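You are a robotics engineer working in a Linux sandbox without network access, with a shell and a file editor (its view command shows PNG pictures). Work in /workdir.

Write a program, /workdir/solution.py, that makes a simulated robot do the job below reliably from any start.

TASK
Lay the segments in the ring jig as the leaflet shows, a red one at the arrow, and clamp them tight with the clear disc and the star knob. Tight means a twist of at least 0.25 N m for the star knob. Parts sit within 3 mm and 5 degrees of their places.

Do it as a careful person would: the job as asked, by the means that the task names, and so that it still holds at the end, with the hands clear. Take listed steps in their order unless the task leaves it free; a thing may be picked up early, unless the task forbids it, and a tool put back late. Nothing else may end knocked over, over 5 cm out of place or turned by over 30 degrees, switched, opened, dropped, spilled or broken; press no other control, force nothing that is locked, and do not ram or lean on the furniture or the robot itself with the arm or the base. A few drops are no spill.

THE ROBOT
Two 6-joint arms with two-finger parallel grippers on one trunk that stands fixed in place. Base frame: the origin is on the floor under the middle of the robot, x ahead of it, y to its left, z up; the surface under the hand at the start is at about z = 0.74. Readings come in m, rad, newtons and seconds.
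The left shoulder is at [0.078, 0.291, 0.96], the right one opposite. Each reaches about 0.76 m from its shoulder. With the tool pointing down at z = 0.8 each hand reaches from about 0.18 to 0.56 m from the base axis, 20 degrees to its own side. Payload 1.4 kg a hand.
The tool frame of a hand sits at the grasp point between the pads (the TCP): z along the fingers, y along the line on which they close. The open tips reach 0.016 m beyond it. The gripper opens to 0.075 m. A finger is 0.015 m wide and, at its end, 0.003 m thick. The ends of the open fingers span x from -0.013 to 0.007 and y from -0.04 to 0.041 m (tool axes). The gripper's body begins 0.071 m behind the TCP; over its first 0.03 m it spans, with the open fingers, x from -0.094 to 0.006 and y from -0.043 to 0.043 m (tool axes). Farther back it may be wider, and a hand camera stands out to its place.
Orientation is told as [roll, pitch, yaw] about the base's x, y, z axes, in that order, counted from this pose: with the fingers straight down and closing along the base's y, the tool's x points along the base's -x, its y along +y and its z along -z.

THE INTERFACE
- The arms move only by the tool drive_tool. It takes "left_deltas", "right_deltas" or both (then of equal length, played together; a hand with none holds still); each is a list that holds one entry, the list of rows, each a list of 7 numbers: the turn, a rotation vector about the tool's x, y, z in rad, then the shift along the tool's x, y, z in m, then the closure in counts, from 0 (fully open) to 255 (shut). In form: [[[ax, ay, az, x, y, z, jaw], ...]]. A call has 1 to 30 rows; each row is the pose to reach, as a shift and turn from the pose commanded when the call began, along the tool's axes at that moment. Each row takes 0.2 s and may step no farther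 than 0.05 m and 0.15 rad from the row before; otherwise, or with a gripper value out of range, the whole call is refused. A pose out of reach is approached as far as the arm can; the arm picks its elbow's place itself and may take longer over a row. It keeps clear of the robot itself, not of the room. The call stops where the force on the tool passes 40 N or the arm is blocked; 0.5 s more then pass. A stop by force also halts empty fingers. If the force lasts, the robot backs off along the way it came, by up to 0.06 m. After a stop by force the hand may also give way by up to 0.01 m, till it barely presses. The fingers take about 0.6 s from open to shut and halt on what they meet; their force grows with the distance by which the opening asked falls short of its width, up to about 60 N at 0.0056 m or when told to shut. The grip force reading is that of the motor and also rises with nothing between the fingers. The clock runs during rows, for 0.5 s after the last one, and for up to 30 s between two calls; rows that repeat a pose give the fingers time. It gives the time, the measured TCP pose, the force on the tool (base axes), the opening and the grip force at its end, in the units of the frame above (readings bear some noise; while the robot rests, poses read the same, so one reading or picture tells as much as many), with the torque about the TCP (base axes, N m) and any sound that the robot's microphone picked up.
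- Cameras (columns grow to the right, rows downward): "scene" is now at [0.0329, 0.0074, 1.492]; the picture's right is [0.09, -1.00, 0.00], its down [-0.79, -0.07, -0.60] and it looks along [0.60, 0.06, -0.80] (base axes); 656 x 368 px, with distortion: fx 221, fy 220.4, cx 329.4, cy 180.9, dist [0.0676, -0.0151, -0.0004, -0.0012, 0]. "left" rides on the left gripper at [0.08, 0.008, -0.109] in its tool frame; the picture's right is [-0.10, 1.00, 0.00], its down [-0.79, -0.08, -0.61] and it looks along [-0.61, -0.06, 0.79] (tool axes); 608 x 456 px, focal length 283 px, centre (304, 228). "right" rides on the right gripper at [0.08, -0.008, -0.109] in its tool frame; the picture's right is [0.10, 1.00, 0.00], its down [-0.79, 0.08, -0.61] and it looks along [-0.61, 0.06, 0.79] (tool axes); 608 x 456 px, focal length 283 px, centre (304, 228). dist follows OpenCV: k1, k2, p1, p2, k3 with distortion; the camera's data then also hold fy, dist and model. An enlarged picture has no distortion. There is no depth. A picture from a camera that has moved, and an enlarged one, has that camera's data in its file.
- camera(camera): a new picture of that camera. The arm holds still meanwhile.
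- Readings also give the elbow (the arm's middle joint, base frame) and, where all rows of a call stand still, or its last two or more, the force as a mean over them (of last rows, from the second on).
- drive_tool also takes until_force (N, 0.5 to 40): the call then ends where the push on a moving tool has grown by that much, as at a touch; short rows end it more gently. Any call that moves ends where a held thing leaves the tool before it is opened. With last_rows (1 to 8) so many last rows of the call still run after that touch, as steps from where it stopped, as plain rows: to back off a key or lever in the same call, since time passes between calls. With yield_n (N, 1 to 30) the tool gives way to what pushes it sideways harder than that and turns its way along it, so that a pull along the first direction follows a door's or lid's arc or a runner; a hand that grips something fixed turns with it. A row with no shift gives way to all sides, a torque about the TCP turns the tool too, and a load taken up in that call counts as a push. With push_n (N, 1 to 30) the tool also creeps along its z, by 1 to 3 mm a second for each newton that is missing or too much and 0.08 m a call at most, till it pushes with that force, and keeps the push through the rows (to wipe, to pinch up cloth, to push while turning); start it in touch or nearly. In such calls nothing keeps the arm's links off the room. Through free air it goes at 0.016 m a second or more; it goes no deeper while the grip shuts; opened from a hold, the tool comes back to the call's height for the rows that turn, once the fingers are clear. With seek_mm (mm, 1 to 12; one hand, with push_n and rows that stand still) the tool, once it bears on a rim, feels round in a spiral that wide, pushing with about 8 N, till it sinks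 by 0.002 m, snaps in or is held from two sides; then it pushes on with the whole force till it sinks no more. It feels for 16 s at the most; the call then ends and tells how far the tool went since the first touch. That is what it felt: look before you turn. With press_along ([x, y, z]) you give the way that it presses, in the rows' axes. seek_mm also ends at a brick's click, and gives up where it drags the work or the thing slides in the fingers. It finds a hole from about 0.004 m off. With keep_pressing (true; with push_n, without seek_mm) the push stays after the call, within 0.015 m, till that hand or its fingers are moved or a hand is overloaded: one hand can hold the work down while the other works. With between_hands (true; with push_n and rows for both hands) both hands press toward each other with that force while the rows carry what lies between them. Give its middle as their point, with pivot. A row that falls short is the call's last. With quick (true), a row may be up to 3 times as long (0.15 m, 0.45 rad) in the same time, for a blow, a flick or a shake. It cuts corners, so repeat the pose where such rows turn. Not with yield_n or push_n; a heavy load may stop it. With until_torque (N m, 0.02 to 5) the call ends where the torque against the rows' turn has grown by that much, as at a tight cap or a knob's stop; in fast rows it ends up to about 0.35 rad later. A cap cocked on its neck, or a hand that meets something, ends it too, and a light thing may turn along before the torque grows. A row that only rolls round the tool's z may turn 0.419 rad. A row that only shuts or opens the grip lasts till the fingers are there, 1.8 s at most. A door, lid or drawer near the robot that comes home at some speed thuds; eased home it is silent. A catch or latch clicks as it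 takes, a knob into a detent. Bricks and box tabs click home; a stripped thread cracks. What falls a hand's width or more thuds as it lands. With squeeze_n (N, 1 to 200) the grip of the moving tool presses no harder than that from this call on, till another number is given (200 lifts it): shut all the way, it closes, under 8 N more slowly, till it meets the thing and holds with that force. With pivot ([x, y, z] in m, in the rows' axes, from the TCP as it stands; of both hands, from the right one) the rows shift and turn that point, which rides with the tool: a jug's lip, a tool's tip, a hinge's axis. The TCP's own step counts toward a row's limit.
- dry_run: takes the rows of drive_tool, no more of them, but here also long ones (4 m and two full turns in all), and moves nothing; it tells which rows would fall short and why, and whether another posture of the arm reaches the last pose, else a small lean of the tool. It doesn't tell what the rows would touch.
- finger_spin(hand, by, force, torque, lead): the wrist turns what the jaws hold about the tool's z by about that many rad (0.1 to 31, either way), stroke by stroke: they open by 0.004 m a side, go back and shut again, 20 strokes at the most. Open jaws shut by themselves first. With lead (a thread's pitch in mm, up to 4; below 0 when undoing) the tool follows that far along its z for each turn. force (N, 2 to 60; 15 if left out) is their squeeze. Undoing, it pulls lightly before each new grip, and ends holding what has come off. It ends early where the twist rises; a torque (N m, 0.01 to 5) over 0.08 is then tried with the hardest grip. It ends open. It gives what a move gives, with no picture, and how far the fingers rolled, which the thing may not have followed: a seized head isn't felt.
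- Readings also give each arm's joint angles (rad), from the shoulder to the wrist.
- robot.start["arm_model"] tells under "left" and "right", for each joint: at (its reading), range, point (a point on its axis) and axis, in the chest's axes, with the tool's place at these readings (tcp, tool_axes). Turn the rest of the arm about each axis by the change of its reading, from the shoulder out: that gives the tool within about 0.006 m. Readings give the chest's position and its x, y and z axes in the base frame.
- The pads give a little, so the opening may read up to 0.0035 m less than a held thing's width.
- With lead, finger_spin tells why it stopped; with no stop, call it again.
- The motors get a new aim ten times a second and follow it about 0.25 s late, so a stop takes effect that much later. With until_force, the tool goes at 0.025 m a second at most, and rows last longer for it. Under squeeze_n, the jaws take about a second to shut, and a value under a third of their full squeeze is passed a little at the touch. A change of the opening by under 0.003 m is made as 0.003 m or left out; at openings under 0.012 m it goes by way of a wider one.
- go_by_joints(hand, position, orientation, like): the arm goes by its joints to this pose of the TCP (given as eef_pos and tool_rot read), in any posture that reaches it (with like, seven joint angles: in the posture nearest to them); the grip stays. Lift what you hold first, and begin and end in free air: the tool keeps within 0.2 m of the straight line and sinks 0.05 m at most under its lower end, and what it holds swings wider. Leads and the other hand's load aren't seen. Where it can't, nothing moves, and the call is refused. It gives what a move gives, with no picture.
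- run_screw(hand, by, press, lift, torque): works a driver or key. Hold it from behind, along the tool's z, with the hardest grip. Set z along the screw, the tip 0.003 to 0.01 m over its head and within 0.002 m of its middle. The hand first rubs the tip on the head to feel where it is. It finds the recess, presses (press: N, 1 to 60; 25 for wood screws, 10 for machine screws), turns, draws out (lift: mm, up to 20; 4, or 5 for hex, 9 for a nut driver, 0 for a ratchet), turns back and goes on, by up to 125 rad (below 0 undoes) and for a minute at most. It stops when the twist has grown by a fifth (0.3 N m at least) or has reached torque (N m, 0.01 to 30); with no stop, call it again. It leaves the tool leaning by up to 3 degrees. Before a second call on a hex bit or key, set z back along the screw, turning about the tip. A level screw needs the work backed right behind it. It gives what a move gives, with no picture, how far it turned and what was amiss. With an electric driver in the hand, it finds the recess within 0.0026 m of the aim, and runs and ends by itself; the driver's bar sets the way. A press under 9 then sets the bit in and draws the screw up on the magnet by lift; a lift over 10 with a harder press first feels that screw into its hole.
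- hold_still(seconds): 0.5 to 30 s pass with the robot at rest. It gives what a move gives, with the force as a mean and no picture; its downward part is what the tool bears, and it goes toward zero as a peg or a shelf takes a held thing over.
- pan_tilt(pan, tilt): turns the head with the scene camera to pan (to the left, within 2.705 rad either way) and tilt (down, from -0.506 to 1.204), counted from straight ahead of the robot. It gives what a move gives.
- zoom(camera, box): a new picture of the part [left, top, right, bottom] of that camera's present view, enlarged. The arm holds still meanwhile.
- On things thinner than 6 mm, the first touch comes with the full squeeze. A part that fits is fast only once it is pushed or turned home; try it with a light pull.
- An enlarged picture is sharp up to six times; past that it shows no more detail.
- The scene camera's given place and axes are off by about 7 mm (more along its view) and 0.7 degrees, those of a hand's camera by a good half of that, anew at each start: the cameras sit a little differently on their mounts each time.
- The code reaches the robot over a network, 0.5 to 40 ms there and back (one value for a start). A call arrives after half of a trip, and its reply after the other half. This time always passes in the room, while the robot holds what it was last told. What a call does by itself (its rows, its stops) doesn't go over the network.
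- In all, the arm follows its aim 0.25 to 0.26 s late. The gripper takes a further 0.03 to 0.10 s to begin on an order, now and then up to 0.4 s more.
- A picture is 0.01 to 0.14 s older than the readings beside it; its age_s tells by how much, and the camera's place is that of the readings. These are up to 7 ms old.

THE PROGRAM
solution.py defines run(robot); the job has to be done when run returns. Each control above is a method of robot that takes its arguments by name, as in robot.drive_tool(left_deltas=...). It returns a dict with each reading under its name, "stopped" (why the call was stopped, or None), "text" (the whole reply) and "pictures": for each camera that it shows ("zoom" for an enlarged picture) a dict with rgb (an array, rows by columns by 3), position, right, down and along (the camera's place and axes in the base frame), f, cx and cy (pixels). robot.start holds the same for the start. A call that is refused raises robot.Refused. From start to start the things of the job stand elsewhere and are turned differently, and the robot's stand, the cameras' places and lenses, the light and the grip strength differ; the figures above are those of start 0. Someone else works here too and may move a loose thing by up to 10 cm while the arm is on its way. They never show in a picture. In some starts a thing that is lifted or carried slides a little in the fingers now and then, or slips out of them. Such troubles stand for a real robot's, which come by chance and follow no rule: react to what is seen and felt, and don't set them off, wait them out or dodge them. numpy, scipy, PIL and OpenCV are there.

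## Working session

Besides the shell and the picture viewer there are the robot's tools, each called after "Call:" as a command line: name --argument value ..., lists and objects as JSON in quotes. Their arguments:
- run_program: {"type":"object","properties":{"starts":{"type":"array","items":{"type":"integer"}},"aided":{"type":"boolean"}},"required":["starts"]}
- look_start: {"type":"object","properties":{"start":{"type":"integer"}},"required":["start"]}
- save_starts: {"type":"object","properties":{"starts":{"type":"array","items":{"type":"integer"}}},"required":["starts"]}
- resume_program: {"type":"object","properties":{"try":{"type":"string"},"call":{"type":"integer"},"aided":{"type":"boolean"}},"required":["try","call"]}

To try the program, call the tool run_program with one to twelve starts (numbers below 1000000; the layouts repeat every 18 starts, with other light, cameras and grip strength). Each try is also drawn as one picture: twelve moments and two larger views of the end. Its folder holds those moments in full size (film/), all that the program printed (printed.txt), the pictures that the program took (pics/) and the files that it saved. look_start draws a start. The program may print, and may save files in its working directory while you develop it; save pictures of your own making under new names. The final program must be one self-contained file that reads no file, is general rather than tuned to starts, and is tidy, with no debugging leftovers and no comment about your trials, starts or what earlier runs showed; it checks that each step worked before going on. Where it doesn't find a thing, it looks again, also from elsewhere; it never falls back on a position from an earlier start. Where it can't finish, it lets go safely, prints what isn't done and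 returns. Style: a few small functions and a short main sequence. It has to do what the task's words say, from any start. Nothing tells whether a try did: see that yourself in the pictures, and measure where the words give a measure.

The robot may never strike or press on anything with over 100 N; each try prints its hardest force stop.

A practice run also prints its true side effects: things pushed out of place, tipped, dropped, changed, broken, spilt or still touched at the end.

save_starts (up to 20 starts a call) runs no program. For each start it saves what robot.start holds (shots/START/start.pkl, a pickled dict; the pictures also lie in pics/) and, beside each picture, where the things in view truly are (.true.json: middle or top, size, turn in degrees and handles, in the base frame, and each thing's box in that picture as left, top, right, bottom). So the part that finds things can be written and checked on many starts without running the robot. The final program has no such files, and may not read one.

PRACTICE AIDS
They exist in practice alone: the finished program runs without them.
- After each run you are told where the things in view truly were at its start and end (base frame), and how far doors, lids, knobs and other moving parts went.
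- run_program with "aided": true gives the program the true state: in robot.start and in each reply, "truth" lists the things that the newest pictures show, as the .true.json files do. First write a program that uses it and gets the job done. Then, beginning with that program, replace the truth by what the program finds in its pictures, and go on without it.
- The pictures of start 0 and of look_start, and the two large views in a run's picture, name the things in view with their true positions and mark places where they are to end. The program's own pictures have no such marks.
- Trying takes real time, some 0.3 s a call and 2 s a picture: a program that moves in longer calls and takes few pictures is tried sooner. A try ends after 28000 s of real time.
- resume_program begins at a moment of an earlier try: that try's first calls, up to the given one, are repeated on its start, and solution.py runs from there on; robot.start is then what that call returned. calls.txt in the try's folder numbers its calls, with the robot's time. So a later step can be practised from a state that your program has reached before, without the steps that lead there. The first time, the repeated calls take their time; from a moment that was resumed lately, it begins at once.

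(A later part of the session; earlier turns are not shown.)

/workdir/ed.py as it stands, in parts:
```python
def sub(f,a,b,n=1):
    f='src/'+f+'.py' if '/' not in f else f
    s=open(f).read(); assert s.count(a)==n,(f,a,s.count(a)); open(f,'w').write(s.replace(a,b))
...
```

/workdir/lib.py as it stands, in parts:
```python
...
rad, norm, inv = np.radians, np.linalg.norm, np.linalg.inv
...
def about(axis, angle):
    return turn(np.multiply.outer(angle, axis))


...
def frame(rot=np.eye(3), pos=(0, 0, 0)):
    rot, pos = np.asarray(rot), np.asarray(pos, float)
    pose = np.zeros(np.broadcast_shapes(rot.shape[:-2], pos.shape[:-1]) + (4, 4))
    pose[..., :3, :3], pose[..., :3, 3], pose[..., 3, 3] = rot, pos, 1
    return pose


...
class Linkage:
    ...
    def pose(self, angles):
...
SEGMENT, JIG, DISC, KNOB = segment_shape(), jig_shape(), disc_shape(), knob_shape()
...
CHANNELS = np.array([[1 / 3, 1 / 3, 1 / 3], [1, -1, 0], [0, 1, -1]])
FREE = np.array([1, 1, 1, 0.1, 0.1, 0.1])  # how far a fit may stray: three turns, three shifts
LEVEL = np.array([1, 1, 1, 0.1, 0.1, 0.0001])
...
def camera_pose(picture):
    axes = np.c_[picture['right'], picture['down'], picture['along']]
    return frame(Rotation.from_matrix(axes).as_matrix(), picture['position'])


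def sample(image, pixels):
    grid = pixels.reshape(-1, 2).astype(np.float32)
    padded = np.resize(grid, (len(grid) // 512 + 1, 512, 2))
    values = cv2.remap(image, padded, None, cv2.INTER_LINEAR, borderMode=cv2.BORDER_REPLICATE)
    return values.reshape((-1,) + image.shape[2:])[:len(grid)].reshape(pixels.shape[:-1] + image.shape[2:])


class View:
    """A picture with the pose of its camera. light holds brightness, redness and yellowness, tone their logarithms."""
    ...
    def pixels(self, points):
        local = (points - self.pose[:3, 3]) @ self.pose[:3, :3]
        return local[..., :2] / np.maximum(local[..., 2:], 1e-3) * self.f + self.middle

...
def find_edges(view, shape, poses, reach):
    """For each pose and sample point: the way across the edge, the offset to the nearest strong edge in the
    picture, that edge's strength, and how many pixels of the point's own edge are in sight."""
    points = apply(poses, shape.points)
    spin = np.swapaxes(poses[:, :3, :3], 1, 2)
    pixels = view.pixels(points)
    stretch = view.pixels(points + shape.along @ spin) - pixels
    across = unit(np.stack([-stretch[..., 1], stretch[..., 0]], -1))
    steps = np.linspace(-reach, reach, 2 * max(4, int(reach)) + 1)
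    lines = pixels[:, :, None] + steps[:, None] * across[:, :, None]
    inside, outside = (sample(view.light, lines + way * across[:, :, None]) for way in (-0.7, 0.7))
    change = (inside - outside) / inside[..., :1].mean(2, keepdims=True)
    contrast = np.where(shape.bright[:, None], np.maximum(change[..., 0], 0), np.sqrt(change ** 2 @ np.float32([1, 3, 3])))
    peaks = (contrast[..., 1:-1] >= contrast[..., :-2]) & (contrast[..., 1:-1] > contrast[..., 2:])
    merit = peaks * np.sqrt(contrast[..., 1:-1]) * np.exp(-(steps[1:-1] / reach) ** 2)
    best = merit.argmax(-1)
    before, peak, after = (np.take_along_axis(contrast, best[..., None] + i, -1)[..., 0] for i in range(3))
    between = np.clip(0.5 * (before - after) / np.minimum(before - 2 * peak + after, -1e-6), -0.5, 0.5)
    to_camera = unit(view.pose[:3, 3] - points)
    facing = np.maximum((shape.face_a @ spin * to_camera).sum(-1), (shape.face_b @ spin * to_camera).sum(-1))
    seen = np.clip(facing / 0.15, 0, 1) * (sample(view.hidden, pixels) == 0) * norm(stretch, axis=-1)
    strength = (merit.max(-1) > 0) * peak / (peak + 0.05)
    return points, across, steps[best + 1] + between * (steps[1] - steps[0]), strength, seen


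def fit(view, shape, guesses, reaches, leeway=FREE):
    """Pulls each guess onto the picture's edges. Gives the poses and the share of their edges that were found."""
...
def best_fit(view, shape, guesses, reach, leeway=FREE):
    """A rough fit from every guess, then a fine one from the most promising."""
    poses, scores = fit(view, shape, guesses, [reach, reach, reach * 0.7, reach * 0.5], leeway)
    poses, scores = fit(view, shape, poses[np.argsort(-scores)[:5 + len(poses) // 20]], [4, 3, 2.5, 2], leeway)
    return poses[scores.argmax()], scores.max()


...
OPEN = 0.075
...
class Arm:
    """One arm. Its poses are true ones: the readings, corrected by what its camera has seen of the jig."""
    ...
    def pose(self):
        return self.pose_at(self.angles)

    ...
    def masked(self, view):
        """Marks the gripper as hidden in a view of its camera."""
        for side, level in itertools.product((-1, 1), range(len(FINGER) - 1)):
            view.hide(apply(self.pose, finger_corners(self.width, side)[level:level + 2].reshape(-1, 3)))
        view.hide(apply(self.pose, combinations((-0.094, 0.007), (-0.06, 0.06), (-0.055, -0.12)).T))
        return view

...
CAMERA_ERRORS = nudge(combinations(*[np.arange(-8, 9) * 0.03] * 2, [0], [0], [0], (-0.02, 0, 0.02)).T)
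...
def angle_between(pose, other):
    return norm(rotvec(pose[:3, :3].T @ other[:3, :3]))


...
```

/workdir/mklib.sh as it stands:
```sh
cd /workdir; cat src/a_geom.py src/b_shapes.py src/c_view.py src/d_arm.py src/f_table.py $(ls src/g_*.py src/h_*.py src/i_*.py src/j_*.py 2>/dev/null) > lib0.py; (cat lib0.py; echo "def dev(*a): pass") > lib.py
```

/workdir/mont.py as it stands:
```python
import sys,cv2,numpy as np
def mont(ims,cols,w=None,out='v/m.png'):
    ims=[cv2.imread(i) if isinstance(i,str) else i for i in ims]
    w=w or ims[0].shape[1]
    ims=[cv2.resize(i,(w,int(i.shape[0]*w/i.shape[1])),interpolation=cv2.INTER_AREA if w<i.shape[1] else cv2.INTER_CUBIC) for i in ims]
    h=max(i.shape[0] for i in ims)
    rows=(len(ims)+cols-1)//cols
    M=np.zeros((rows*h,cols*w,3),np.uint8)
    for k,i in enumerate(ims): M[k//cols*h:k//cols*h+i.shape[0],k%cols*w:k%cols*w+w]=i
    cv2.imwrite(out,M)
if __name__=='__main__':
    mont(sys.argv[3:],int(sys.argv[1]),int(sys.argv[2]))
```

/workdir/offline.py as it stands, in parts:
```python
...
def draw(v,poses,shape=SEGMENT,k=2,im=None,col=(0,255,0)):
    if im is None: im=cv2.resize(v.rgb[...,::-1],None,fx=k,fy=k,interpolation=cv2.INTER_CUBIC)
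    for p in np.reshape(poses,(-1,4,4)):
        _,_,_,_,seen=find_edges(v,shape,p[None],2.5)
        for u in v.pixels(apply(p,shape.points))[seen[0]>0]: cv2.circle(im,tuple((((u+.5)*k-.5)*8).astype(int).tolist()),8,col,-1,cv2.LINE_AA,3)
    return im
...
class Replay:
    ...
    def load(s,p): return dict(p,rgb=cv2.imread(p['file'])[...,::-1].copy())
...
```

View /workdir/v/m.png

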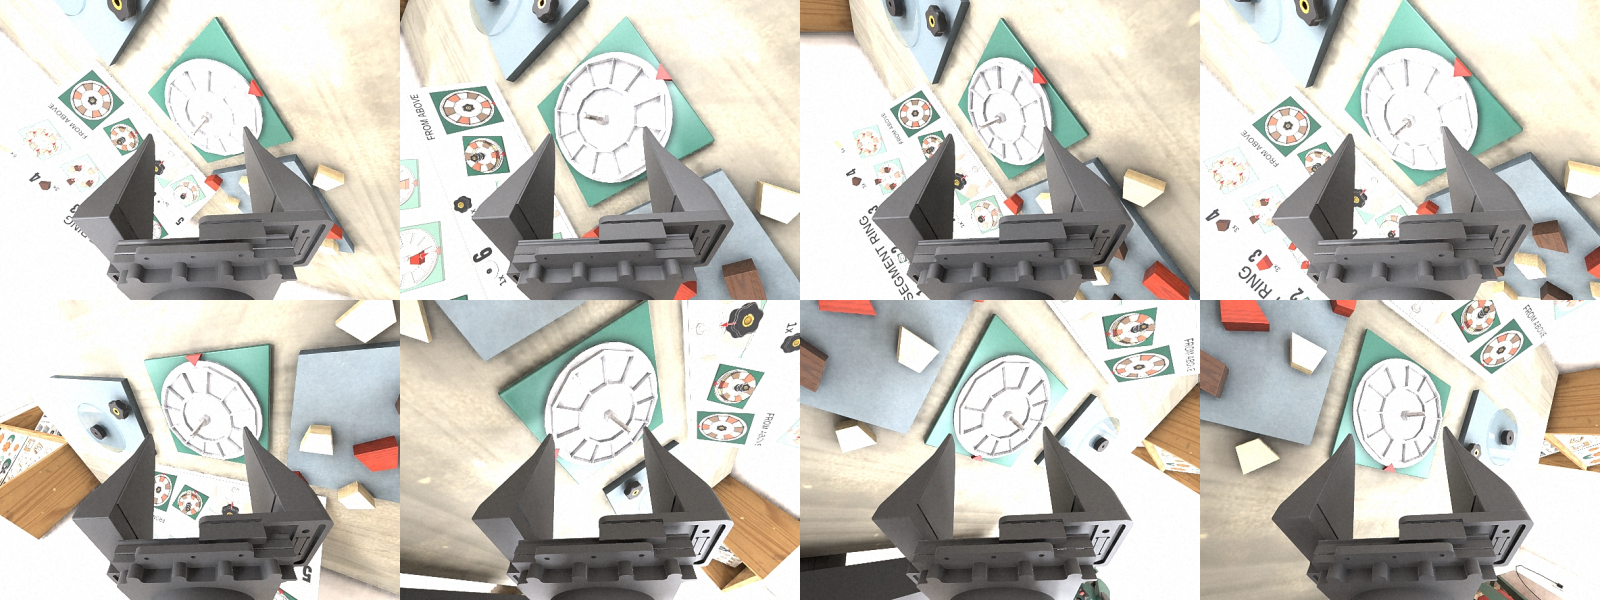

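```bash
cd /workdir && cat src/f_table.py | sed -n 1,175p; ls shots | tr '\n' ' '
```

```text
# ---------------------------------------------------------------- what lies on the table

# How the tone of a pocket differs from that of the jig's plate.
TONES = {'red': (-0.7, 0.76, 0.2), 'dark': (-0.85, 0.23, 0.15), 'pale': (0, 0.06, 0.19), 'empty': (-0.1, 0, 0)}


class Heights:
    """A map of how high things stand, in cells of a millimetre."""
    CORNER, CELLS = np.array([0.0, -1.0]), (1000, 1700)

    def __init__(self, grid=None):
        self.grid = np.full(self.CELLS, TABLE, np.float32) if grid is None else grid.copy()

    def cells(self, points):
        cells = np.clip(((points[..., :2] - self.CORNER) * 1000).round().astype(int), 0, np.array(self.CELLS) - 1)
        return cells[..., 0], cells[..., 1]

    def under(self, points):
        return self.grid[self.cells(points)]

    def gap(self, poses, points, margins=0):
        """For each pose, how far the lowest of these points stays above the map."""
        placed = apply(poses, points)
        return (placed[..., 2] - self.under(placed) - margins).min(-1)

    def clearance(self, tools, opening):
        """How far the gripper stays above the map, less a margin that grows away from the fingertips."""
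        return self.gap(tools, gripper_points(opening), 0.07 * (0.016 - GRIPPER[:, 2]))

    def add(self, corners, grow=0):
        """Raises the map to the upper side of the convex body with these corners."""
        rows, columns = self.cells(corners)
        window = tuple(slice(max(index.min() - grow, 0), index.max() + grow + 1) for index in (rows, columns))
        xy = np.dstack(np.mgrid[window]) / 1000 + self.CORNER
        planes = ConvexHull(corners).equations
        level = -(xy @ planes[:, :2].T + planes[:, 3]) / np.where(abs(planes[:, 2]) < 1e-6, 1e-6, planes[:, 2])
        top, bottom = level[..., planes[:, 2] > -1e-6].min(-1), level[..., planes[:, 2] <= -1e-6].max(-1)
        body = cv2.dilate(np.where(top >= bottom, top, 0).astype(np.float32), round_kernel(grow))
        known = self.grid[window]
        np.maximum(known, body[:known.shape[0], :known.shape[1]], out=known)


def round_kernel(radius):
    return cv2.getStructuringElement(cv2.MORPH_ELLIPSE, (2 * radius + 1,) * 2)


def prism(outline, top):
    return np.array([[x, y, z] for x, y in outline[:, :2] for z in (TABLE - 0.001, top)])


def blobs(mask, least):
    """The pixels of each patch that is large enough, the largest first."""
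    opened = cv2.morphologyEx(mask.astype(np.uint8), cv2.MORPH_OPEN, round_kernel(1))
    _, labels, stats, _ = cv2.connectedComponentsWithStats(opened)
    order = 1 + np.argsort(-stats[1:, cv2.CC_STAT_AREA])
    return [np.argwhere(labels == i)[:, ::-1] for i in order if stats[i, cv2.CC_STAT_AREA] >= least]


def leaflet_slope(hull):
    """From the leaflet's outline as cast on the table: the ends of its foot, and the way from there to its top."""
    sides = np.roll(hull, -1, 0) - hull
    foot = np.argmax(abs(sides[:, 1]) * (hull[:, 0] + sides[:, 0] / 2 < hull[:, 0].min() + 0.06))
    along = unit(sides[foot]) * np.sign(sides[foot, 1])
    back = np.cross(along, Z)
    ends = ((hull - hull[foot]) @ along)[(hull - hull[foot]) @ back < 0.1]
    return hull[foot] + np.outer([ends.min(), ends.max()], along), 0.2 * back + 0.3 * Z


def patches(tone):
    """Where the tone, told as its difference from the table's, is that of each kind of part."""
    bright, red, yellow = np.moveaxis(tone, -1, 0)
    black, brass = (bright < -0.42) & (red < 0.05) & ((red > -0.07) | (bright < -1)), (yellow > 0.4) & (red < yellow / 2)
    solid = binary_fill_holes(binary_closing(black | brass, round_kernel(3)))
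    return {('disc', 'knob'): binary_opening(solid, round_kernel(6)),
            ('knob',): solid & (cv2.dilate(brass.astype(np.uint8), round_kernel(16)) > 0),
            ('red',): red > 0.42,
            ('dark',): (red > 0.08) & (red <= 0.42) & (red > yellow + 0.03) & (bright < -0.25),
            ('pale',): (yellow > 0.05) & (red < yellow) & (red > -0.1) & (bright > -0.7)}


def shows_brass(view, knob):
    _, red, yellow = view.tone[view.outline(apply(knob, barrel(0.008, -0.0115, 0.0115))) > 0].T
    return ((yellow > 0.5) & (red < yellow / 2)).sum() > 0.05 * len(red)


def face_down(shape, pose):
    """That pose set exactly on a face, or None where it leans."""
    normals = shape.faces @ pose[:3, :3].T
    lowest = normals[normals[:, 2].argmin()]
    return frame(swing_onto(lowest, -Z) @ pose[:3, :3], pose[:3, 3]) if lowest[2] < -np.cos(rad(11)) else None


def orientations(downs, step):
    """All turns that have one of these directions pointing down, in steps of yaw."""
    return (about(Z, rad(np.arange(0, 360, step)))[:, None] @ swing_onto(downs, -Z)).reshape(-1, 3, 3)


def spread(count, widest):
    """Directions spread evenly round -z, up to that angle from it."""
    drop = 1 - (np.arange(count) + 0.5) / count * (1 - np.cos(widest))
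    return unit(np.c_[np.cos(2.4 * np.arange(count)), np.sin(2.4 * np.arange(count)), -drop / np.sqrt(1 - drop ** 2)])


LYING = {SEGMENT: orientations(SEGMENT.faces[1:5], 15), KNOB: orientations(KNOB.faces[:3], 15), DISC: np.eye(3)[None]}
LEANING = {SEGMENT: orientations(spread(20, rad(90)), 20), DISC: swing_onto(spread(24, rad(35)), -Z),
           KNOB: (swing_onto(spread(80, rad(180)), -Z)[:, None] @ about(Z, rad([0, 30]))).reshape(-1, 3, 3)}
COCKED = nudge(np.r_[np.zeros((1, 6)), np.c_[ring(0.22, 0, 6), ring(0, 0.0035, 6)]])  # level, or up on a wall


def identify(view, shape, middle):
    """The pose of a part of that shape whose middle is about there, and how well it fits."""
    strays = ring(0.005, 0, 4) if shape is SEGMENT else np.r_[ring(0.008, 0, 6), ring(0.016, 0, 12)]
    middles = np.r_[[middle], middle + strays][:, None]
    pose, score = best_fit(view, shape, frame(LYING[shape], middles), 7, RESTING)
    if score < 0.68:
        other, other_score = best_fit(view, shape, frame(LEANING[shape], middles[:7]), 7, FREE if shape is DISC else LEVEL)
        if other_score > score + 0.05:
            return other, other_score
    return pose, score


def seat(view, shape, pose, heights):
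    """Slides a part along the line of sight till it rests on the map."""
    ray = (pose[:3, 3] - view.pose[:3, 3]) / (view.pose[2, 3] - pose[2, 3])
    poses = shifted(pose, np.outer(np.arange(-0.05, 0.04, 0.0005), ray))
    feet = np.r_[shape.points, shape.corners]
    if face_down(shape, pose) is not None:
        feet = (pose[2, :3] * (shape.corners @ pose[2, :3]).min())[None]
    return poses[(heights.gap(poses, feet) < 0.0003).argmax()]


def tilt_gain(view, pocket, level_score):
    """How much better the segment in a pocket fits as cocked on one of the walls than as lying level."""
    poses, scores = fit(view, SEGMENT_TOP, pocket @ COCKED, [5, 4, 3, 2], np.array([0.1, 0.1, 0.1, 0.002, 0.002, 0.001]))
    return scores.max() - scores[poses[:, 2, 2] > np.cos(rad(7))].max(initial=level_score)


class Part:
    """A segment, the disc or the knob. While a hand holds it, its pose is given in the tool's frame."""

    def __init__(self, kind, pose):
        self.kind, self.shape, self.pose = kind, SHAPES[kind], pose

    def turn_up(self, up):
        """A segment is alike on both sides: this counts the side that faces up as its top."""
        if self.shape is SEGMENT and self.pose[:3, 2] @ up < 0:
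            self.pose = self.pose @ frame(DOWN)

    @property
    def corners(self):
        return apply(self.pose, self.shape.corners)

    def is_still(self, view):
        """Whether this view shows the part where it was."""
        poses, scores = fit(view, self.shape, self.pose, [3, 2, 2], RESTING)
        return scores[0] > 0.5 and abs(poses[0] - self.pose)[:3, 3].max() < 0.003 and abs(poses[0] - self.pose).max() < 0.1


class Table:
    """The work as the scene camera shows it. The jig, as first seen, fixes the frame for everything."""

    def __init__(self, robot, pan):
        self.robot, self.fix, self.jig = robot, np.eye(4), np.eye(4)
        self.loose, self.filled, self.topmost, self.tight = [], [], None, False
        robot.pan_tilt(pan=pan, tilt=1.0)
        self.picture = robot.camera(camera='scene')['pictures']['scene']
        seen, _ = self.find_jig(self.look(np.array([0.46, -0.1, TABLE]), 1.4), FREE)
        self.jig = frame(about(Z, yaw_of(seen)), [*seen[:2, 3], TABLE])
        self.fix = self.jig @ inv(seen)

    def look(self, point, span):
        whole = View(self.picture, self.fix @ camera_pose(self.picture))
        picture = self.robot.zoom(camera='scene', box=whole.box(point, span))['pictures']['zoom']
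0 1 10 11 12 13 14 15 16 17 2 3 4 5 6 7 8 9 
```

```bash
cd /workdir && sed -n 175,329p src/f_table.py
```

```text
        picture = self.robot.zoom(camera='scene', box=whole.box(point, span))['pictures']['zoom']
        return View(picture, self.fix @ camera_pose(picture))

    @property
    def pockets(self):
        return self.jig @ POCKETS

    @property
    def progress(self):
        return len(self.filled) + (1 + (self.topmost.kind == 'knob') + self.tight if self.topmost else 0)

    @property
    def due(self):
        """The kind of part that the leaflet asks for next."""
        missing = [colour for pocket, colour in enumerate(PATTERN) if pocket not in self.filled]
        return 'knob' if self.topmost else min(missing, key=LAYING_ORDER.index, default='disc')

    def heights(self, without=None):
        """The map of the fixtures and the loose parts."""
        heights = Heights(self.fixed.grid)
        for part in self.loose:
            if part is not without:
                heights.add(part.corners, 2)
            if part.shape is DISC:
                heights.add(apply(part.pose, PLATE))
        return heights

    def laid_jig(self, view, jig):
        """The shape of the laid segments' tops and of as much of the jig as they leave in sight."""
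        covered = np.zeros_like(view.hidden)
        for corners in apply(jig @ POCKETS[self.filled], SEGMENT.corners * [1.15, 1.15, 1]):
            covered |= view.outline(corners, 2)
        in_sight = sample(covered, view.pixels(apply(jig, JIG.points))) == 0
        tops = [each for top in apply(POCKETS[self.filled], SEGMENT.corners[:4]) for each in loop(top, Z, 4, 0.15)]
        return Shape(tops, bright=[[part[in_sight] for part in JIG.parts]])

    def find_jig(self, wide, leeway):
        """Finds the green base round a plate, then fits the jig close up and turns it to its arrow."""
        places = np.r_[combinations(np.arange(0.3, 0.66, 0.004), np.arange(-0.6, 0.4, 0.004), [TABLE + 0.01])].T
        green = (wide.tone[..., 1] < np.median(wide.tone[..., 1]) - 0.2).astype(np.float32)
        votes = sum(weight * sample(green, wide.pixels(places[:, None] + ring(radius, 0, 24))).mean(1)
                    for radius, weight in ((0.104, 1), (0.116, 1), (0.08, -2), (0.05, -2)))
        guess = frame(pos=places[votes.argmax()] - 0.01 * Z)
        view = self.look(guess[:3, 3] + RIM * Z, 0.38)
        span = np.arange(-2, 3) * 0.005
        guesses = around(guess, span, span, yaw_of(self.jig) + rad([-10, 0, 10]))
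        jig, score = best_fit(view, self.laid_jig(view, self.jig) if self.filled else JIG, guesses, 7, leeway)
        if score < 0.25:
            raise Trouble('the jig is not to be seen')
        turns = jig @ frame(about(Z, rad(30) * np.arange(12)))
        arrow = np.array([[x, y, RIM] for x in (0.092, 0.096) for y in (-0.002, 0.002)])
        return turns[sample(view.tone[..., 1], view.pixels(apply(turns, arrow))).mean(1).argmax()], view

    def work_area(self, view):
        """Where each pixel meets the table, and which of them lie within reach.
        Sets the view's tones off from the table's."""
        places = view.ground(np.dstack(np.mgrid[:view.rgb.shape[0], :view.rgb.shape[1]][::-1]), TABLE)
        area = (abs(places[..., 0] - 0.45) < 0.27) & (abs(places[..., 1] - self.jig[1, 3]) < 0.56) & (view.hidden == 0)
        tones = view.tone[area]
        view.tone -= np.median(tones[tones[:, 2] > np.median(tones[:, 2]) - 0.04], 0)
        stand = (places[..., 0] < 0.23) & (view.tone[..., 0] < -0.3) & (view.tone[..., 1] < 0.05)
        return places, area & ~stand

    def survey(self):
        """Looks afresh at the jig, at what is laid and at what lies loose."""
        wide = self.look(np.array([0.46, self.jig[1, 3], TABLE]), 1.25)
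        jig, close = self.find_jig(wide, RESTING)
        self.jig = frame(about(Z, yaw_of(jig)), [*jig[:2, 3], TABLE])
        self.find_topmost(close)
        if not self.topmost:
            self.find_laid(close)
        self.map_fixtures(wide)
        self.loose = [part for part in self.loose if part.is_still(wide)]
        self.find_loose(wide, self.look)

    def find_topmost(self, view):
        """The disc or the knob, whichever sits uppermost on the stud."""
        found = []
        for kind, seated in SEATED.items():
            middles = np.outer(seated + np.arange(0, 0.03, 0.004), Z)
            guesses = self.jig @ frame(about(Z, rad([0, 15, 30, 45])), middles[:, None])
            found.append((*best_fit(view, SHAPES[kind], guesses, 4, ON_STUD), kind))
        pose, score, kind = max(found, key=lambda each: each[1])
        dev('topmost', None, f'{[(k, round(float(s), 2), ((p - self.jig)[:3, 3] * 1e3).round(1)) for p, s, k in found]}', *([view, (SHAPES[kind], pose)] if len(self.filled) == 12 else []))  # DEV
        self.topmost = Part(kind, pose) if score > 0.45 else None

    def find_laid(self, view):
        """Which pockets hold a segment of their colour that sits well down in them."""
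        poses, scores = fit(view, SEGMENT_TOP, self.pockets, [5, 4, 3, 2], IN_POCKET)
        plate = np.median(sample(view.tone, view.pixels(apply(self.jig, ring(0.088, FLOOR, 36)))), 0)
        tones = np.median(sample(view.tone, view.pixels(apply(self.pockets, SEGMENT_TOP.points * [0.6, 0.6, 1]))), 1) - plate
        kinds = [min(TONES, key=lambda kind: norm((tone - TONES[kind]) * [0.15, 1, 1])) for tone in tones]
        offsets = norm((poses - self.pockets)[:, :3, 3], axis=1)
        dev('laid', None, f'{"".join(k[0] for k in kinds)} {scores.round(2)} {(offsets * 1e3).round(1)}', view, (SEGMENT_TOP, poses))  # DEV
        trust = 0.1 * np.isin(range(12), self.filled)
        self.filled = [i for i, pocket in enumerate(self.pockets) if kinds[i] == PATTERN[i] and offsets[i] < 0.0025
                       and scores[i] > 0.55 - trust[i] and tilt_gain(view, pocket, scores[i]) < 0.09 + trust[i]]

    def map_fixtures(self, view):
        """Maps the leaflet, the boards, the robot's stand, the wall and the jig with what is laid in it.
        coloured lists what shows the parts' tones without being a loose part."""
        self.fixed, self.coloured = Heights(), [apply(self.jig, ring(0.012, RIM, 8) + 0.094 * X)]
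        places, area = self.work_area(view)
        clear = view.outline(apply(self.jig, ring(0.105, FLOOR, 24)), 2) == 0
        bright, red, yellow = np.moveaxis(view.tone, -1, 0)
        for paper in blobs(clear & (bright > -0.2) & (yellow < -0.05) & (abs(places[..., 0] - 0.74) < 0.12), 2000)[:1]:
            foot, slope = leaflet_slope(view.ground(cv2.convexHull(paper.astype(np.int32))[:, 0], TABLE))
            self.fixed.add(np.r_[foot, foot + slope, foot + slope * [1, 1, 0]], 2)
            self.coloured.append(np.r_[foot + 0.1 * slope, foot + slope])
            clear &= view.outline(np.r_[foot, foot + slope], 2) == 0
        slate = (yellow < -0.07) & (red < -0.055) & (red > -0.25) & (abs(bright + 0.2) < 0.4)
        for board in blobs(area & clear & slate, 2000):
            box = cv2.minAreaRect(view.ground(board, TABLE + BOARD)[:, :2].astype(np.float32))
            self.fixed.add(prism(cv2.boxPoints(box), TABLE + BOARD), 2)
        for half_width, top in ((1, TABLE + 0.03), (0.12, 0.9)):
            self.fixed.add(prism(combinations((0, STAND), (-half_width, half_width)).T, top))
        self.fixed.add(prism(combinations((0, 1), (self.jig[1, 3] + WALL, 1)).T, 2.0))
        self.fixed.add(prism(apply(self.jig, ring(0.1415, 0, 4, rad(45))), TABLE + BASE), 1)
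        for radius, top in ((0.093, FLOOR), (0.087, RIM), (0.008, STUD_TOP)):
            self.fixed.add(prism(apply(self.jig, ring(radius, 0, 24)), TABLE + top))
        for corners in apply(self.pockets[self.filled], SEGMENT.corners):
            self.fixed.add(corners)
            if self.due not in SEATED:
                self.coloured.append(corners)
        if self.topmost:
            self.fixed.add(self.topmost.corners)
            self.fixed.add(apply(self.jig, PLATE + SEATED['disc'] * Z))
            top = self.topmost.corners[:, 2].max() - TABLE
            self.coloured.append(apply(self.jig, barrel(0.021, SEATED['disc'] - 0.005, top)))

    def find_loose(self, wide, look):
        """Looks closely at all patches in the parts' tones that nothing known accounts for."""
        close, rest = None, self.work_area(wide)[1]
        for corners in self.coloured + [part.corners for part in self.loose]:
            rest &= wide.outline(corners, 2) == 0
        for kinds, mask in patches(wide.tone).items():
            untried = mask & (self.due not in SEATED or self.due in kinds)
            while (depth := cv2.distanceTransform((untried & rest).astype(np.uint8), cv2.DIST_L2, 5)).max() > 3.5:
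                pixel = np.array(np.unravel_index(depth.argmax(), depth.shape)[::-1])
                patch = np.argwhere(depth > 1)[:, ::-1]
                for _ in range(3):
                    pixel = patch[norm(patch - pixel, axis=1) < 13].mean(0)
                middle = wide.ground(pixel, TABLE + 0.02)
                if close is None or sample(close.hidden, close.pixels(middle + ring(0.04, 0, 8))).any():
                    close = look(middle, 0.42)
                found = [(*identify(close, SHAPES[kind], middle), kind) for kind in kinds]
                pose, score, kind = max(found, key=lambda each: each[1])
                untried &= wide.outline(middle + ring(0.016, 0, 8)) == 0
                getattr(self, 'dev', []).append((kind, score, pose, close))  # DEV
                covered = mask[wide.outline(apply(pose, 0.8 * SHAPES[kind].corners)) > 0]
                fits = score > 0.4 and shows_brass(close, pose) if kind == 'knob' else score > 0.45
                if fits and covered.sum() > 0.55 * len(covered):
                    poses, _ = fit(close, SHAPES[kind], seat(close, SHAPES[kind], pose, self.fixed), [3, 2], RESTING)
                    self.loose.append(Part(kind, poses[0]))
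                    rest &= wide.outline(self.loose[-1].corners, 2) == 0
```

```bash
cd /workdir && cat > t80.py <<'E'
# exposure per start and camera: share of clipped pixels and median of the upper half of the start pictures
import cv2, glob, numpy as np, sys
S={}
for d in sorted(glob.glob('runs/*_start*'))+glob.glob('shots/*'):
    n=int(d.split('start')[1]) if 'start' in d else int(d.split('/')[1])
    if n in S: continue
    try: ims=[cv2.imread(f'{d}/pics/000_{c}.png') for c in('scene','left','right')]
    except Exception: continue
    if any(i is None for i in ims): continue
    S[n]=[np.median(ims[0][170:300,220:440].mean(2))]+[np.median(i[:200].mean(2)) for i in ims[1:]]+[np.median(i[400:,250:350].mean(2)) for i in ims[1:]]
print(len(S))
for k,name in enumerate(('scene','left','right')):
    o=sorted(S,key=lambda n:S[n][k]); print(name,'dark',[(n,int(S[n][k])) for n in o[:5]],'med',int(S[o[len(o)//2]][k]),'bright',[(n,int(S[n][k])) for n in o[-8:]])
E
python3 t80.py
```

```text
99
scene dark [(119, 63), (53, 67), (52, 70), (121, 74), (86, 76)] med 102 bright [(29, 121), (61, 124), (41, 125), (208, 125), (87, 126), (78, 132), (207, 134), (103, 135)]
left dark [(19, 85), (49, 87), (117, 90), (28, 90), (110, 91)] med 112 bright [(103, 132), (201, 132), (83, 132), (205, 133), (29, 134), (35, 139), (122, 148), (121, 207)]
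right dark [(110, 83), (54, 89), (106, 90), (16, 94), (117, 95)] med 123 bright [(48, 145), (64, 146), (68, 148), (53, 151), (41, 152), (103, 158), (107, 160), (82, 168)]
```

Call:
save_starts --starts '[1000,1001,1002,1003,1004,1005,1006,1007,1008,1009,1010,1011,1012,1013,1014,1015,1016,1017,1018,1019]'

```text
shots/1000: start.pkl, pics/000_scene.true.json, pics/000_right.true.json, pics/000_left.true.json
shots/1001: start.pkl, pics/000_scene.true.json, pics/000_right.true.json, pics/000_left.true.json
shots/1002: start.pkl, pics/000_scene.true.json, pics/000_right.true.json, pics/000_left.true.json
shots/1003: start.pkl, pics/000_scene.true.json, pics/000_right.true.json, pics/000_left.true.json
shots/1004: start.pkl, pics/000_scene.true.json, pics/000_right.true.json, pics/000_left.true.json
shots/1005: start.pkl, pics/000_scene.true.json, pics/000_right.true.json, pics/000_left.true.json
shots/1006: start.pkl, pics/000_scene.true.json, pics/000_right.true.json, pics/000_left.true.json
shots/1007: start.pkl, pics/000_scene.true.json, pics/000_right.true.json, pics/000_left.true.json
shots/1008: start.pkl, pics/000_scene.true.json, pics/000_right.true.json, pics/000_left.true.json
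shots/1009: start.pkl, pics/000_scene.true.json, pics/000_right.true.json, pics/000_left.true.json
shots/1010: start.pkl, pics/000_scene.true.json, pics/000_right.true.json, pics/000_left.true.json
shots/1011: start.pkl, pics/000_scene.true.json, pics/000_right.true.json, pics/000_left.true.json
shots/1012: start.pkl, pics/000_scene.true.json, pics/000_right.true.json, pics/000_left.true.json
shots/1013: start.pkl, pics/000_scene.true.json, pics/000_right.true.json, pics/000_left.true.json
shots/1014: start.pkl, pics/000_scene.true.json, pics/000_right.true.json, pics/000_left.true.json
shots/1015: start.pkl, pics/000_scene.true.json, pics/000_right.true.json, pics/000_left.true.json
shots/1016: start.pkl, pics/000_scene.true.json, pics/000_right.true.json, pics/000_left.true.json
shots/1017: start.pkl, pics/000_scene.true.json, pics/000_right.true.json, pics/000_left.true.json
shots/1018: start.pkl, pics/000_scene.true.json, pics/000_right.true.json, pics/000_left.true.json
shots/1019: start.pkl, pics/000_scene.true.json, pics/000_right.true.json, pics/000_left.true.json
```

Call:
save_starts --starts '[1020,1021,1022,1023,1024,1025,1026,1027,1028,1029,1030,1031,1032,1033,1034,1035,1036,1037,1038,1039]'

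```text
shots/1020: start.pkl, pics/000_scene.true.json, pics/000_right.true.json, pics/000_left.true.json
shots/1021: start.pkl, pics/000_scene.true.json, pics/000_right.true.json, pics/000_left.true.json
shots/1022: start.pkl, pics/000_scene.true.json, pics/000_right.true.json, pics/000_left.true.json
shots/1023: start.pkl, pics/000_scene.true.json, pics/000_right.true.json, pics/000_left.true.json
shots/1024: start.pkl, pics/000_scene.true.json, pics/000_right.true.json, pics/000_left.true.json
shots/1025: start.pkl, pics/000_scene.true.json, pics/000_right.true.json, pics/000_left.true.json
shots/1026: start.pkl, pics/000_scene.true.json, pics/000_right.true.json, pics/000_left.true.json
shots/1027: start.pkl, pics/000_scene.true.json, pics/000_right.true.json, pics/000_left.true.json
shots/1028: start.pkl, pics/000_scene.true.json, pics/000_right.true.json, pics/000_left.true.json
shots/1029: start.pkl, pics/000_scene.true.json, pics/000_right.true.json, pics/000_left.true.json
shots/1030: start.pkl, pics/000_scene.true.json, pics/000_right.true.json, pics/000_left.true.json
shots/1031: start.pkl, pics/000_scene.true.json, pics/000_right.true.json, pics/000_left.true.json
shots/1032: start.pkl, pics/000_scene.true.json, pics/000_right.true.json, pics/000_left.true.json
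shots/1033: start.pkl, pics/000_scene.true.json, pics/000_right.true.json, pics/000_left.true.json
shots/1034: start.pkl, pics/000_scene.true.json, pics/000_right.true.json, pics/000_left.true.json
shots/1035: start.pkl, pics/000_scene.true.json, pics/000_right.true.json, pics/000_left.true.json
shots/1036: start.pkl, pics/000_scene.true.json, pics/000_right.true.json, pics/000_left.true.json
shots/1037: start.pkl, pics/000_scene.true.json, pics/000_right.true.json, pics/000_left.true.json
shots/1038: start.pkl, pics/000_scene.true.json, pics/000_right.true.json, pics/000_left.true.json
shots/1039: start.pkl, pics/000_scene.true.json, pics/000_right.true.json, pics/000_left.true.json
```

Call:
save_starts --starts '[1040,1041,1042,1043,1044,1045,1046,1047,1048,1049,1050,1051,1052,1053,1054,1055,1056,1057,1058,1059]'

```text
shots/1040: start.pkl, pics/000_scene.true.json, pics/000_right.true.json, pics/000_left.true.json
shots/1041: start.pkl, pics/000_scene.true.json, pics/000_right.true.json, pics/000_left.true.json
shots/1042: start.pkl, pics/000_scene.true.json, pics/000_right.true.json, pics/000_left.true.json
shots/1043: start.pkl, pics/000_scene.true.json, pics/000_right.true.json, pics/000_left.true.json
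shots/1044: start.pkl, pics/000_scene.true.json, pics/000_right.true.json, pics/000_left.true.json
shots/1045: start.pkl, pics/000_scene.true.json, pics/000_right.true.json, pics/000_left.true.json
shots/1046: start.pkl, pics/000_scene.true.json, pics/000_right.true.json, pics/000_left.true.json
shots/1047: start.pkl, pics/000_scene.true.json, pics/000_right.true.json, pics/000_left.true.json
shots/1048: start.pkl, pics/000_scene.true.json, pics/000_right.true.json, pics/000_left.true.json
shots/1049: start.pkl, pics/000_scene.true.json, pics/000_right.true.json, pics/000_left.true.json
shots/1050: start.pkl, pics/000_scene.true.json, pics/000_right.true.json, pics/000_left.true.json
shots/1051: start.pkl, pics/000_scene.true.json, pics/000_right.true.json, pics/000_left.true.json
shots/1052: start.pkl, pics/000_scene.true.json, pics/000_right.true.json, pics/000_left.true.json
shots/1053: start.pkl, pics/000_scene.true.json, pics/000_right.true.json, pics/000_left.true.json
shots/1054: start.pkl, pics/000_scene.true.json, pics/000_right.true.json, pics/000_left.true.json
shots/1055: start.pkl, pics/000_scene.true.json, pics/000_right.true.json, pics/000_left.true.json
shots/1056: start.pkl, pics/000_scene.true.json, pics/000_right.true.json, pics/000_left.true.json
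shots/1057: start.pkl, pics/000_scene.true.json, pics/000_right.true.json, pics/000_left.true.json
shots/1058: start.pkl, pics/000_scene.true.json, pics/000_right.true.json, pics/000_left.true.json
shots/1059: start.pkl, pics/000_scene.true.json, pics/000_right.true.json, pics/000_left.true.json
```

Call:
save_starts --starts '[1060,1061,1062,1063,1064,1065,1066,1067,1068,1069,1070,1071,1072,1073,1074,1075,1076,1077,1078,1079]'

```text
shots/1060: start.pkl, pics/000_scene.true.json, pics/000_right.true.json, pics/000_left.true.json
shots/1061: start.pkl, pics/000_scene.true.json, pics/000_right.true.json, pics/000_left.true.json
shots/1062: start.pkl, pics/000_scene.true.json, pics/000_right.true.json, pics/000_left.true.json
shots/1063: start.pkl, pics/000_scene.true.json, pics/000_right.true.json, pics/000_left.true.json
shots/1064: start.pkl, pics/000_scene.true.json, pics/000_right.true.json, pics/000_left.true.json
shots/1065: start.pkl, pics/000_scene.true.json, pics/000_right.true.json, pics/000_left.true.json
shots/1066: start.pkl, pics/000_scene.true.json, pics/000_right.true.json, pics/000_left.true.json
shots/1067: start.pkl, pics/000_scene.true.json, pics/000_right.true.json, pics/000_left.true.json
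shots/1068: start.pkl, pics/000_scene.true.json, pics/000_right.true.json, pics/000_left.true.json
shots/1069: start.pkl, pics/000_scene.true.json, pics/000_right.true.json, pics/000_left.true.json
shots/1070: start.pkl, pics/000_scene.true.json, pics/000_right.true.json, pics/000_left.true.json
shots/1071: start.pkl, pics/000_scene.true.json, pics/000_right.true.json, pics/000_left.true.json
shots/1072: start.pkl, pics/000_scene.true.json, pics/000_right.true.json, pics/000_left.true.json
shots/1073: start.pkl, pics/000_scene.true.json, pics/000_right.true.json, pics/000_left.true.json
shots/1074: start.pkl, pics/000_scene.true.json, pics/000_right.true.json, pics/000_left.true.json
shots/1075: start.pkl, pics/000_scene.true.json, pics/000_right.true.json, pics/000_left.true.json
shots/1076: start.pkl, pics/000_scene.true.json, pics/000_right.true.json, pics/000_left.true.json
shots/1077: start.pkl, pics/000_scene.true.json, pics/000_right.true.json, pics/000_left.true.json
shots/1078: start.pkl, pics/000_scene.true.json, pics/000_right.true.json, pics/000_left.true.json
shots/1079: start.pkl, pics/000_scene.true.json, pics/000_right.true.json, pics/000_left.true.json
```

Call:
save_starts --starts '[1080,1081,1082,1083,1084,1085,1086,1087,1088,1089,1090,1091,1092,1093,1094,1095,1096,1097,1098,1099]'

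```text
shots/1080: start.pkl, pics/000_scene.true.json, pics/000_right.true.json, pics/000_left.true.json
shots/1081: start.pkl, pics/000_scene.true.json, pics/000_right.true.json, pics/000_left.true.json
shots/1082: start.pkl, pics/000_scene.true.json, pics/000_right.true.json, pics/000_left.true.json
shots/1083: start.pkl, pics/000_scene.true.json, pics/000_right.true.json, pics/000_left.true.json
shots/1084: start.pkl, pics/000_scene.true.json, pics/000_right.true.json, pics/000_left.true.json
shots/1085: start.pkl, pics/000_scene.true.json, pics/000_right.true.json, pics/000_left.true.json
shots/1086: start.pkl, pics/000_scene.true.json, pics/000_right.true.json, pics/000_left.true.json
shots/1087: start.pkl, pics/000_scene.true.json, pics/000_right.true.json, pics/000_left.true.json
shots/1088: start.pkl, pics/000_scene.true.json, pics/000_right.true.json, pics/000_left.true.json
shots/1089: start.pkl, pics/000_scene.true.json, pics/000_right.true.json, pics/000_left.true.json
shots/1090: start.pkl, pics/000_scene.true.json, pics/000_right.true.json, pics/000_left.true.json
shots/1091: start.pkl, pics/000_scene.true.json, pics/000_right.true.json, pics/000_left.true.json
shots/1092: start.pkl, pics/000_scene.true.json, pics/000_right.true.json, pics/000_left.true.json
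shots/1093: start.pkl, pics/000_scene.true.json, pics/000_right.true.json, pics/000_left.true.json
shots/1094: start.pkl, pics/000_scene.true.json, pics/000_right.true.json, pics/000_left.true.json
shots/1095: start.pkl, pics/000_scene.true.json, pics/000_right.true.json, pics/000_left.true.json
shots/1096: start.pkl, pics/000_scene.true.json, pics/000_right.true.json, pics/000_left.true.json
shots/1097: start.pkl, pics/000_scene.true.json, pics/000_right.true.json, pics/000_left.true.json
shots/1098: start.pkl, pics/000_scene.true.json, pics/000_right.true.json, pics/000_left.true.json
shots/1099: start.pkl, pics/000_scene.true.json, pics/000_right.true.json, pics/000_left.true.json
```

```bash
cd /workdir && python3 t80.py; cat runs/047_start121/pics/027_left.json | head -c 600
```

```text
199
scene dark [(1014, 55), (1084, 60), (119, 63), (1018, 65), (1016, 66)] med 102 bright [(1029, 125), (208, 125), (87, 126), (78, 132), (207, 134), (103, 135), (1028, 139), (1037, 142)]
left dark [(1049, 77), (1011, 80), (1026, 84), (19, 85), (1075, 85)] med 110 bright [(1015, 136), (1044, 136), (35, 139), (1085, 143), (1004, 143), (1089, 143), (122, 148), (121, 207)]
right dark [(1075, 79), (110, 83), (1048, 87), (54, 89), (1062, 90)] med 121 bright [(1000, 150), (53, 151), (41, 152), (1096, 153), (1044, 153), (103, 158), (107, 160), (82, 168)]
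{"position": [0.2606, -0.2457, 0.9979], "right": [-0.5884, 0.647, -0.4849], "down": [0.2695, 0.7224, 0.6368], "along": [0.7623, 0.244, -0.5994], "f": 282.7, "cx": 304.0, "cy": 228.0, "age_s": 0.026}
```

```bash
cd /workdir && python3 mont.py 4 400 runs/047_start121/pics/000_left.png runs/047_start121/pics/000_right.png runs/047_start121/pics/000_scene.png runs/047_start121/pics/012_zoom.png runs/047_start122/pics/000_left.png runs/033_start82/pics/000_right.png shots/1075/pics/000_left.png shots/1014/pics/000_scene.png
```

```text
(no output)
```

View /workdir/v/m.png

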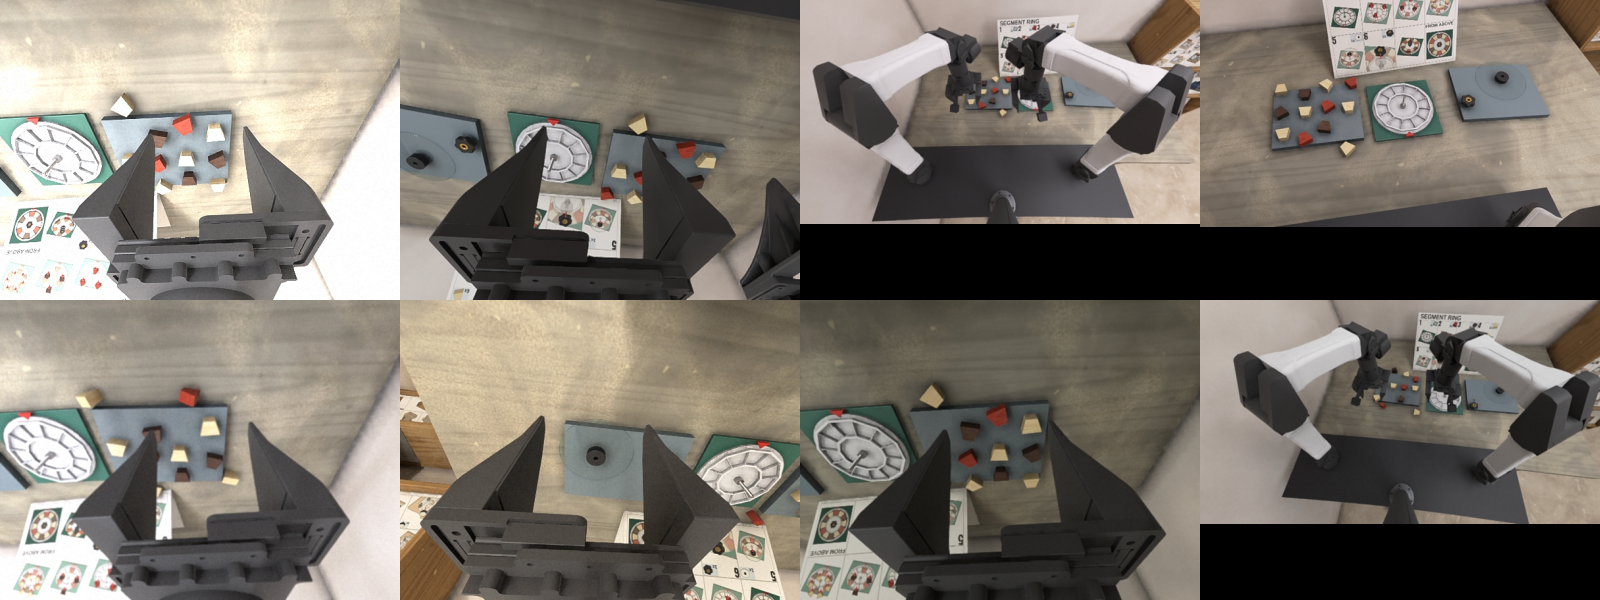

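```bash
cd /workdir && cp lib.py lib_047.py && cat > e2.py <<'E'
from ed import *
sub('src/c_view.py','''    seen = np.clip(facing / 0.15, 0, 1) * (sample(view.hidden, pixels) == 0) * norm(stretch, axis=-1)
''','''    visible = (sample(view.hidden, pixels) == 0) & (inside[..., 0].min(2) < BURNT_OUT)
    seen = np.clip(facing / 0.15, 0, 1) * visible * norm(stretch, axis=-1)
''')
sub('src/c_view.py','''FREE = np.array''','''BURNT_OUT = 255  # no edge shows where the light is stronger than this
FREE = np.array''')
sub('src/c_view.py','''    poses, scores = fit(view, shape, guesses, [reach, reach, reach * 0.7, reach * 0.5], leeway)
''','''    batches = np.array_split(guesses.reshape(-1, 4, 4), guesses.size // 1600 + 1)
    rough = [fit(view, shape, batch, [reach, reach, reach * 0.7, reach * 0.5], leeway) for batch in batches]
    poses, scores = map(np.concatenate, zip(*rough))
''')
E
python3 e2.py && sh mklib.sh && cat > t81.py <<'E'
import lib, lib_047, json, glob, resource, sys
from lib import *
from offline import draw
jig=frame(about(Z,0),[.48,-.19,.74]); L=np.array([0.1]*3+[0.03]*3); ims=[]
for f in sorted(glob.glob('runs/047_start121/pics/*_left.png'))[1:17]:
    p=json.load(open(f[:-3]+'json')); p['rgb']=cv2.imread(f)[...,::-1].copy(); w=View(p,camera_pose(p))
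    mount=frame(np.array([[-.1,1,0],[-.79,-.08,-.61],[-.61,-.06,.79]]).T,[.08,.008,-.109]); a=Arm.__new__(Arm); a.width=OPEN
    Arm.pose=w.pose@inv(mount); a.masked(w); g=w.pose@CAMERA_ERRORS@inv(w.pose)@jig; s=''
    for b in (999,260,255,250):
        lib.BURNT_OUT=b; seen,sc=best_fit(w,JIG,g,7,L); s+=f'  {sc:.2f} {((seen-jig)[:3,3]*1e3).round(0)} {np.degrees(angle_between(seen,jig)):.1f}'
        if b==255: ims.append(crop:=cv2.getRectSubPix(draw(w,seen,JIG),(480,480),tuple((w.pixels(seen[:3,3])*2).tolist())))
    print(f[-12:-9],s)
cv2.imwrite('v/m.png',np.vstack([np.hstack(ims[i:i+3]) for i in (0,3)])); print(resource.getrusage(0).ru_maxrss//1024)
E
python3 t81.py
```

```text
027   0.23 [  2. -11.   2.] 2.4  0.35 [  2. -11.   2.] 2.3  0.38 [  2. -11.   2.] 2.3  0.40 [  2. -11.   2.] 2.2
032   0.40 [ 4. -9.  5.] 4.5  0.50 [ 4. -9.  5.] 4.5  0.52 [ 4. -9.  5.] 4.5  0.54 [ 4. -9.  5.] 4.5
037   0.33 [  2. -14.   6.] 3.6  0.38 [  2. -14.   6.] 3.6  0.40 [  2. -14.   6.] 3.6  0.41 [  2. -14.   6.] 3.6
042   0.28 [ 5. -9.  3.] 3.4  0.41 [ 5. -9.  4.] 3.4  0.44 [ 5. -9.  4.] 3.4  0.47 [ 5. -9.  4.] 3.5
047   0.38 [  4. -16.   8.] 4.0  0.43 [  4. -16.   8.] 4.0  0.45 [  4. -16.   8.] 4.0  0.48 [  4. -16.   8.] 4.0
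052   0.38 [ -7. -18.  -2.] 3.5  0.46 [ -7. -18.  -2.] 3.5  0.48 [ -7. -18.  -2.] 3.5  0.49 [ -7. -18.  -2.] 3.5
057   0.39 [ -7. -14.   2.] 4.0  0.44 [ -7. -14.   2.] 4.0  0.45 [ -7. -14.   2.] 4.0  0.47 [ -7. -14.   2.] 4.0
062   0.42 [ -7. -15.  -2.] 3.2  0.47 [ -7. -15.  -2.] 3.2  0.48 [ -7. -15.  -2.] 3.2  0.50 [ -7. -15.  -2.] 3.2
086   0.32 [  2. -11.   4.] 4.9  0.43 [  2. -11.   4.] 4.9  0.45 [  2. -11.   4.] 4.9  0.46 [  2. -11.   4.] 4.9
091   0.35 [ 4. -8.  4.] 3.7  0.44 [ 4. -8.  4.] 3.7  0.47 [ 4. -8.  4.] 3.6  0.50 [ 4. -8.  4.] 3.7
096   0.27 [ 5. -9.  2.] 2.5  0.32 [ 5. -9.  2.] 2.3  0.35 [ 6. -9.  2.] 2.3  0.37 [ 5. -9.  2.] 2.2
101   0.26 [  5. -11.   7.] 3.4  0.35 [  5. -11.   7.] 3.4  0.39 [  5. -11.   7.] 3.4  0.40 [  5. -11.   7.] 3.4
106   0.36 [  4. -16.   7.] 4.0  0.42 [  4. -16.   7.] 4.0  0.44 [  4. -16.   7.] 4.0  0.47 [  4. -16.   7.] 4.0
111   0.38 [ -6. -18.  -1.] 3.4  0.45 [ -6. -18.  -1.] 3.4  0.47 [ -6. -18.  -1.] 3.3  0.49 [ -6. -18.  -1.] 3.4
116   0.37 [ -8. -15.   3.] 4.1  0.41 [ -8. -15.   3.] 4.1  0.43 [ -8. -15.   3.] 4.1  0.45 [ -8. -15.   3.] 4.1
120   0.37 [ -5. -13.  -2.] 3.1  0.43 [ -5. -13.  -2.] 3.1  0.45 [ -5. -13.  -2.] 3.1  0.47 [ -5. -13.  -2.] 3.1
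190
```

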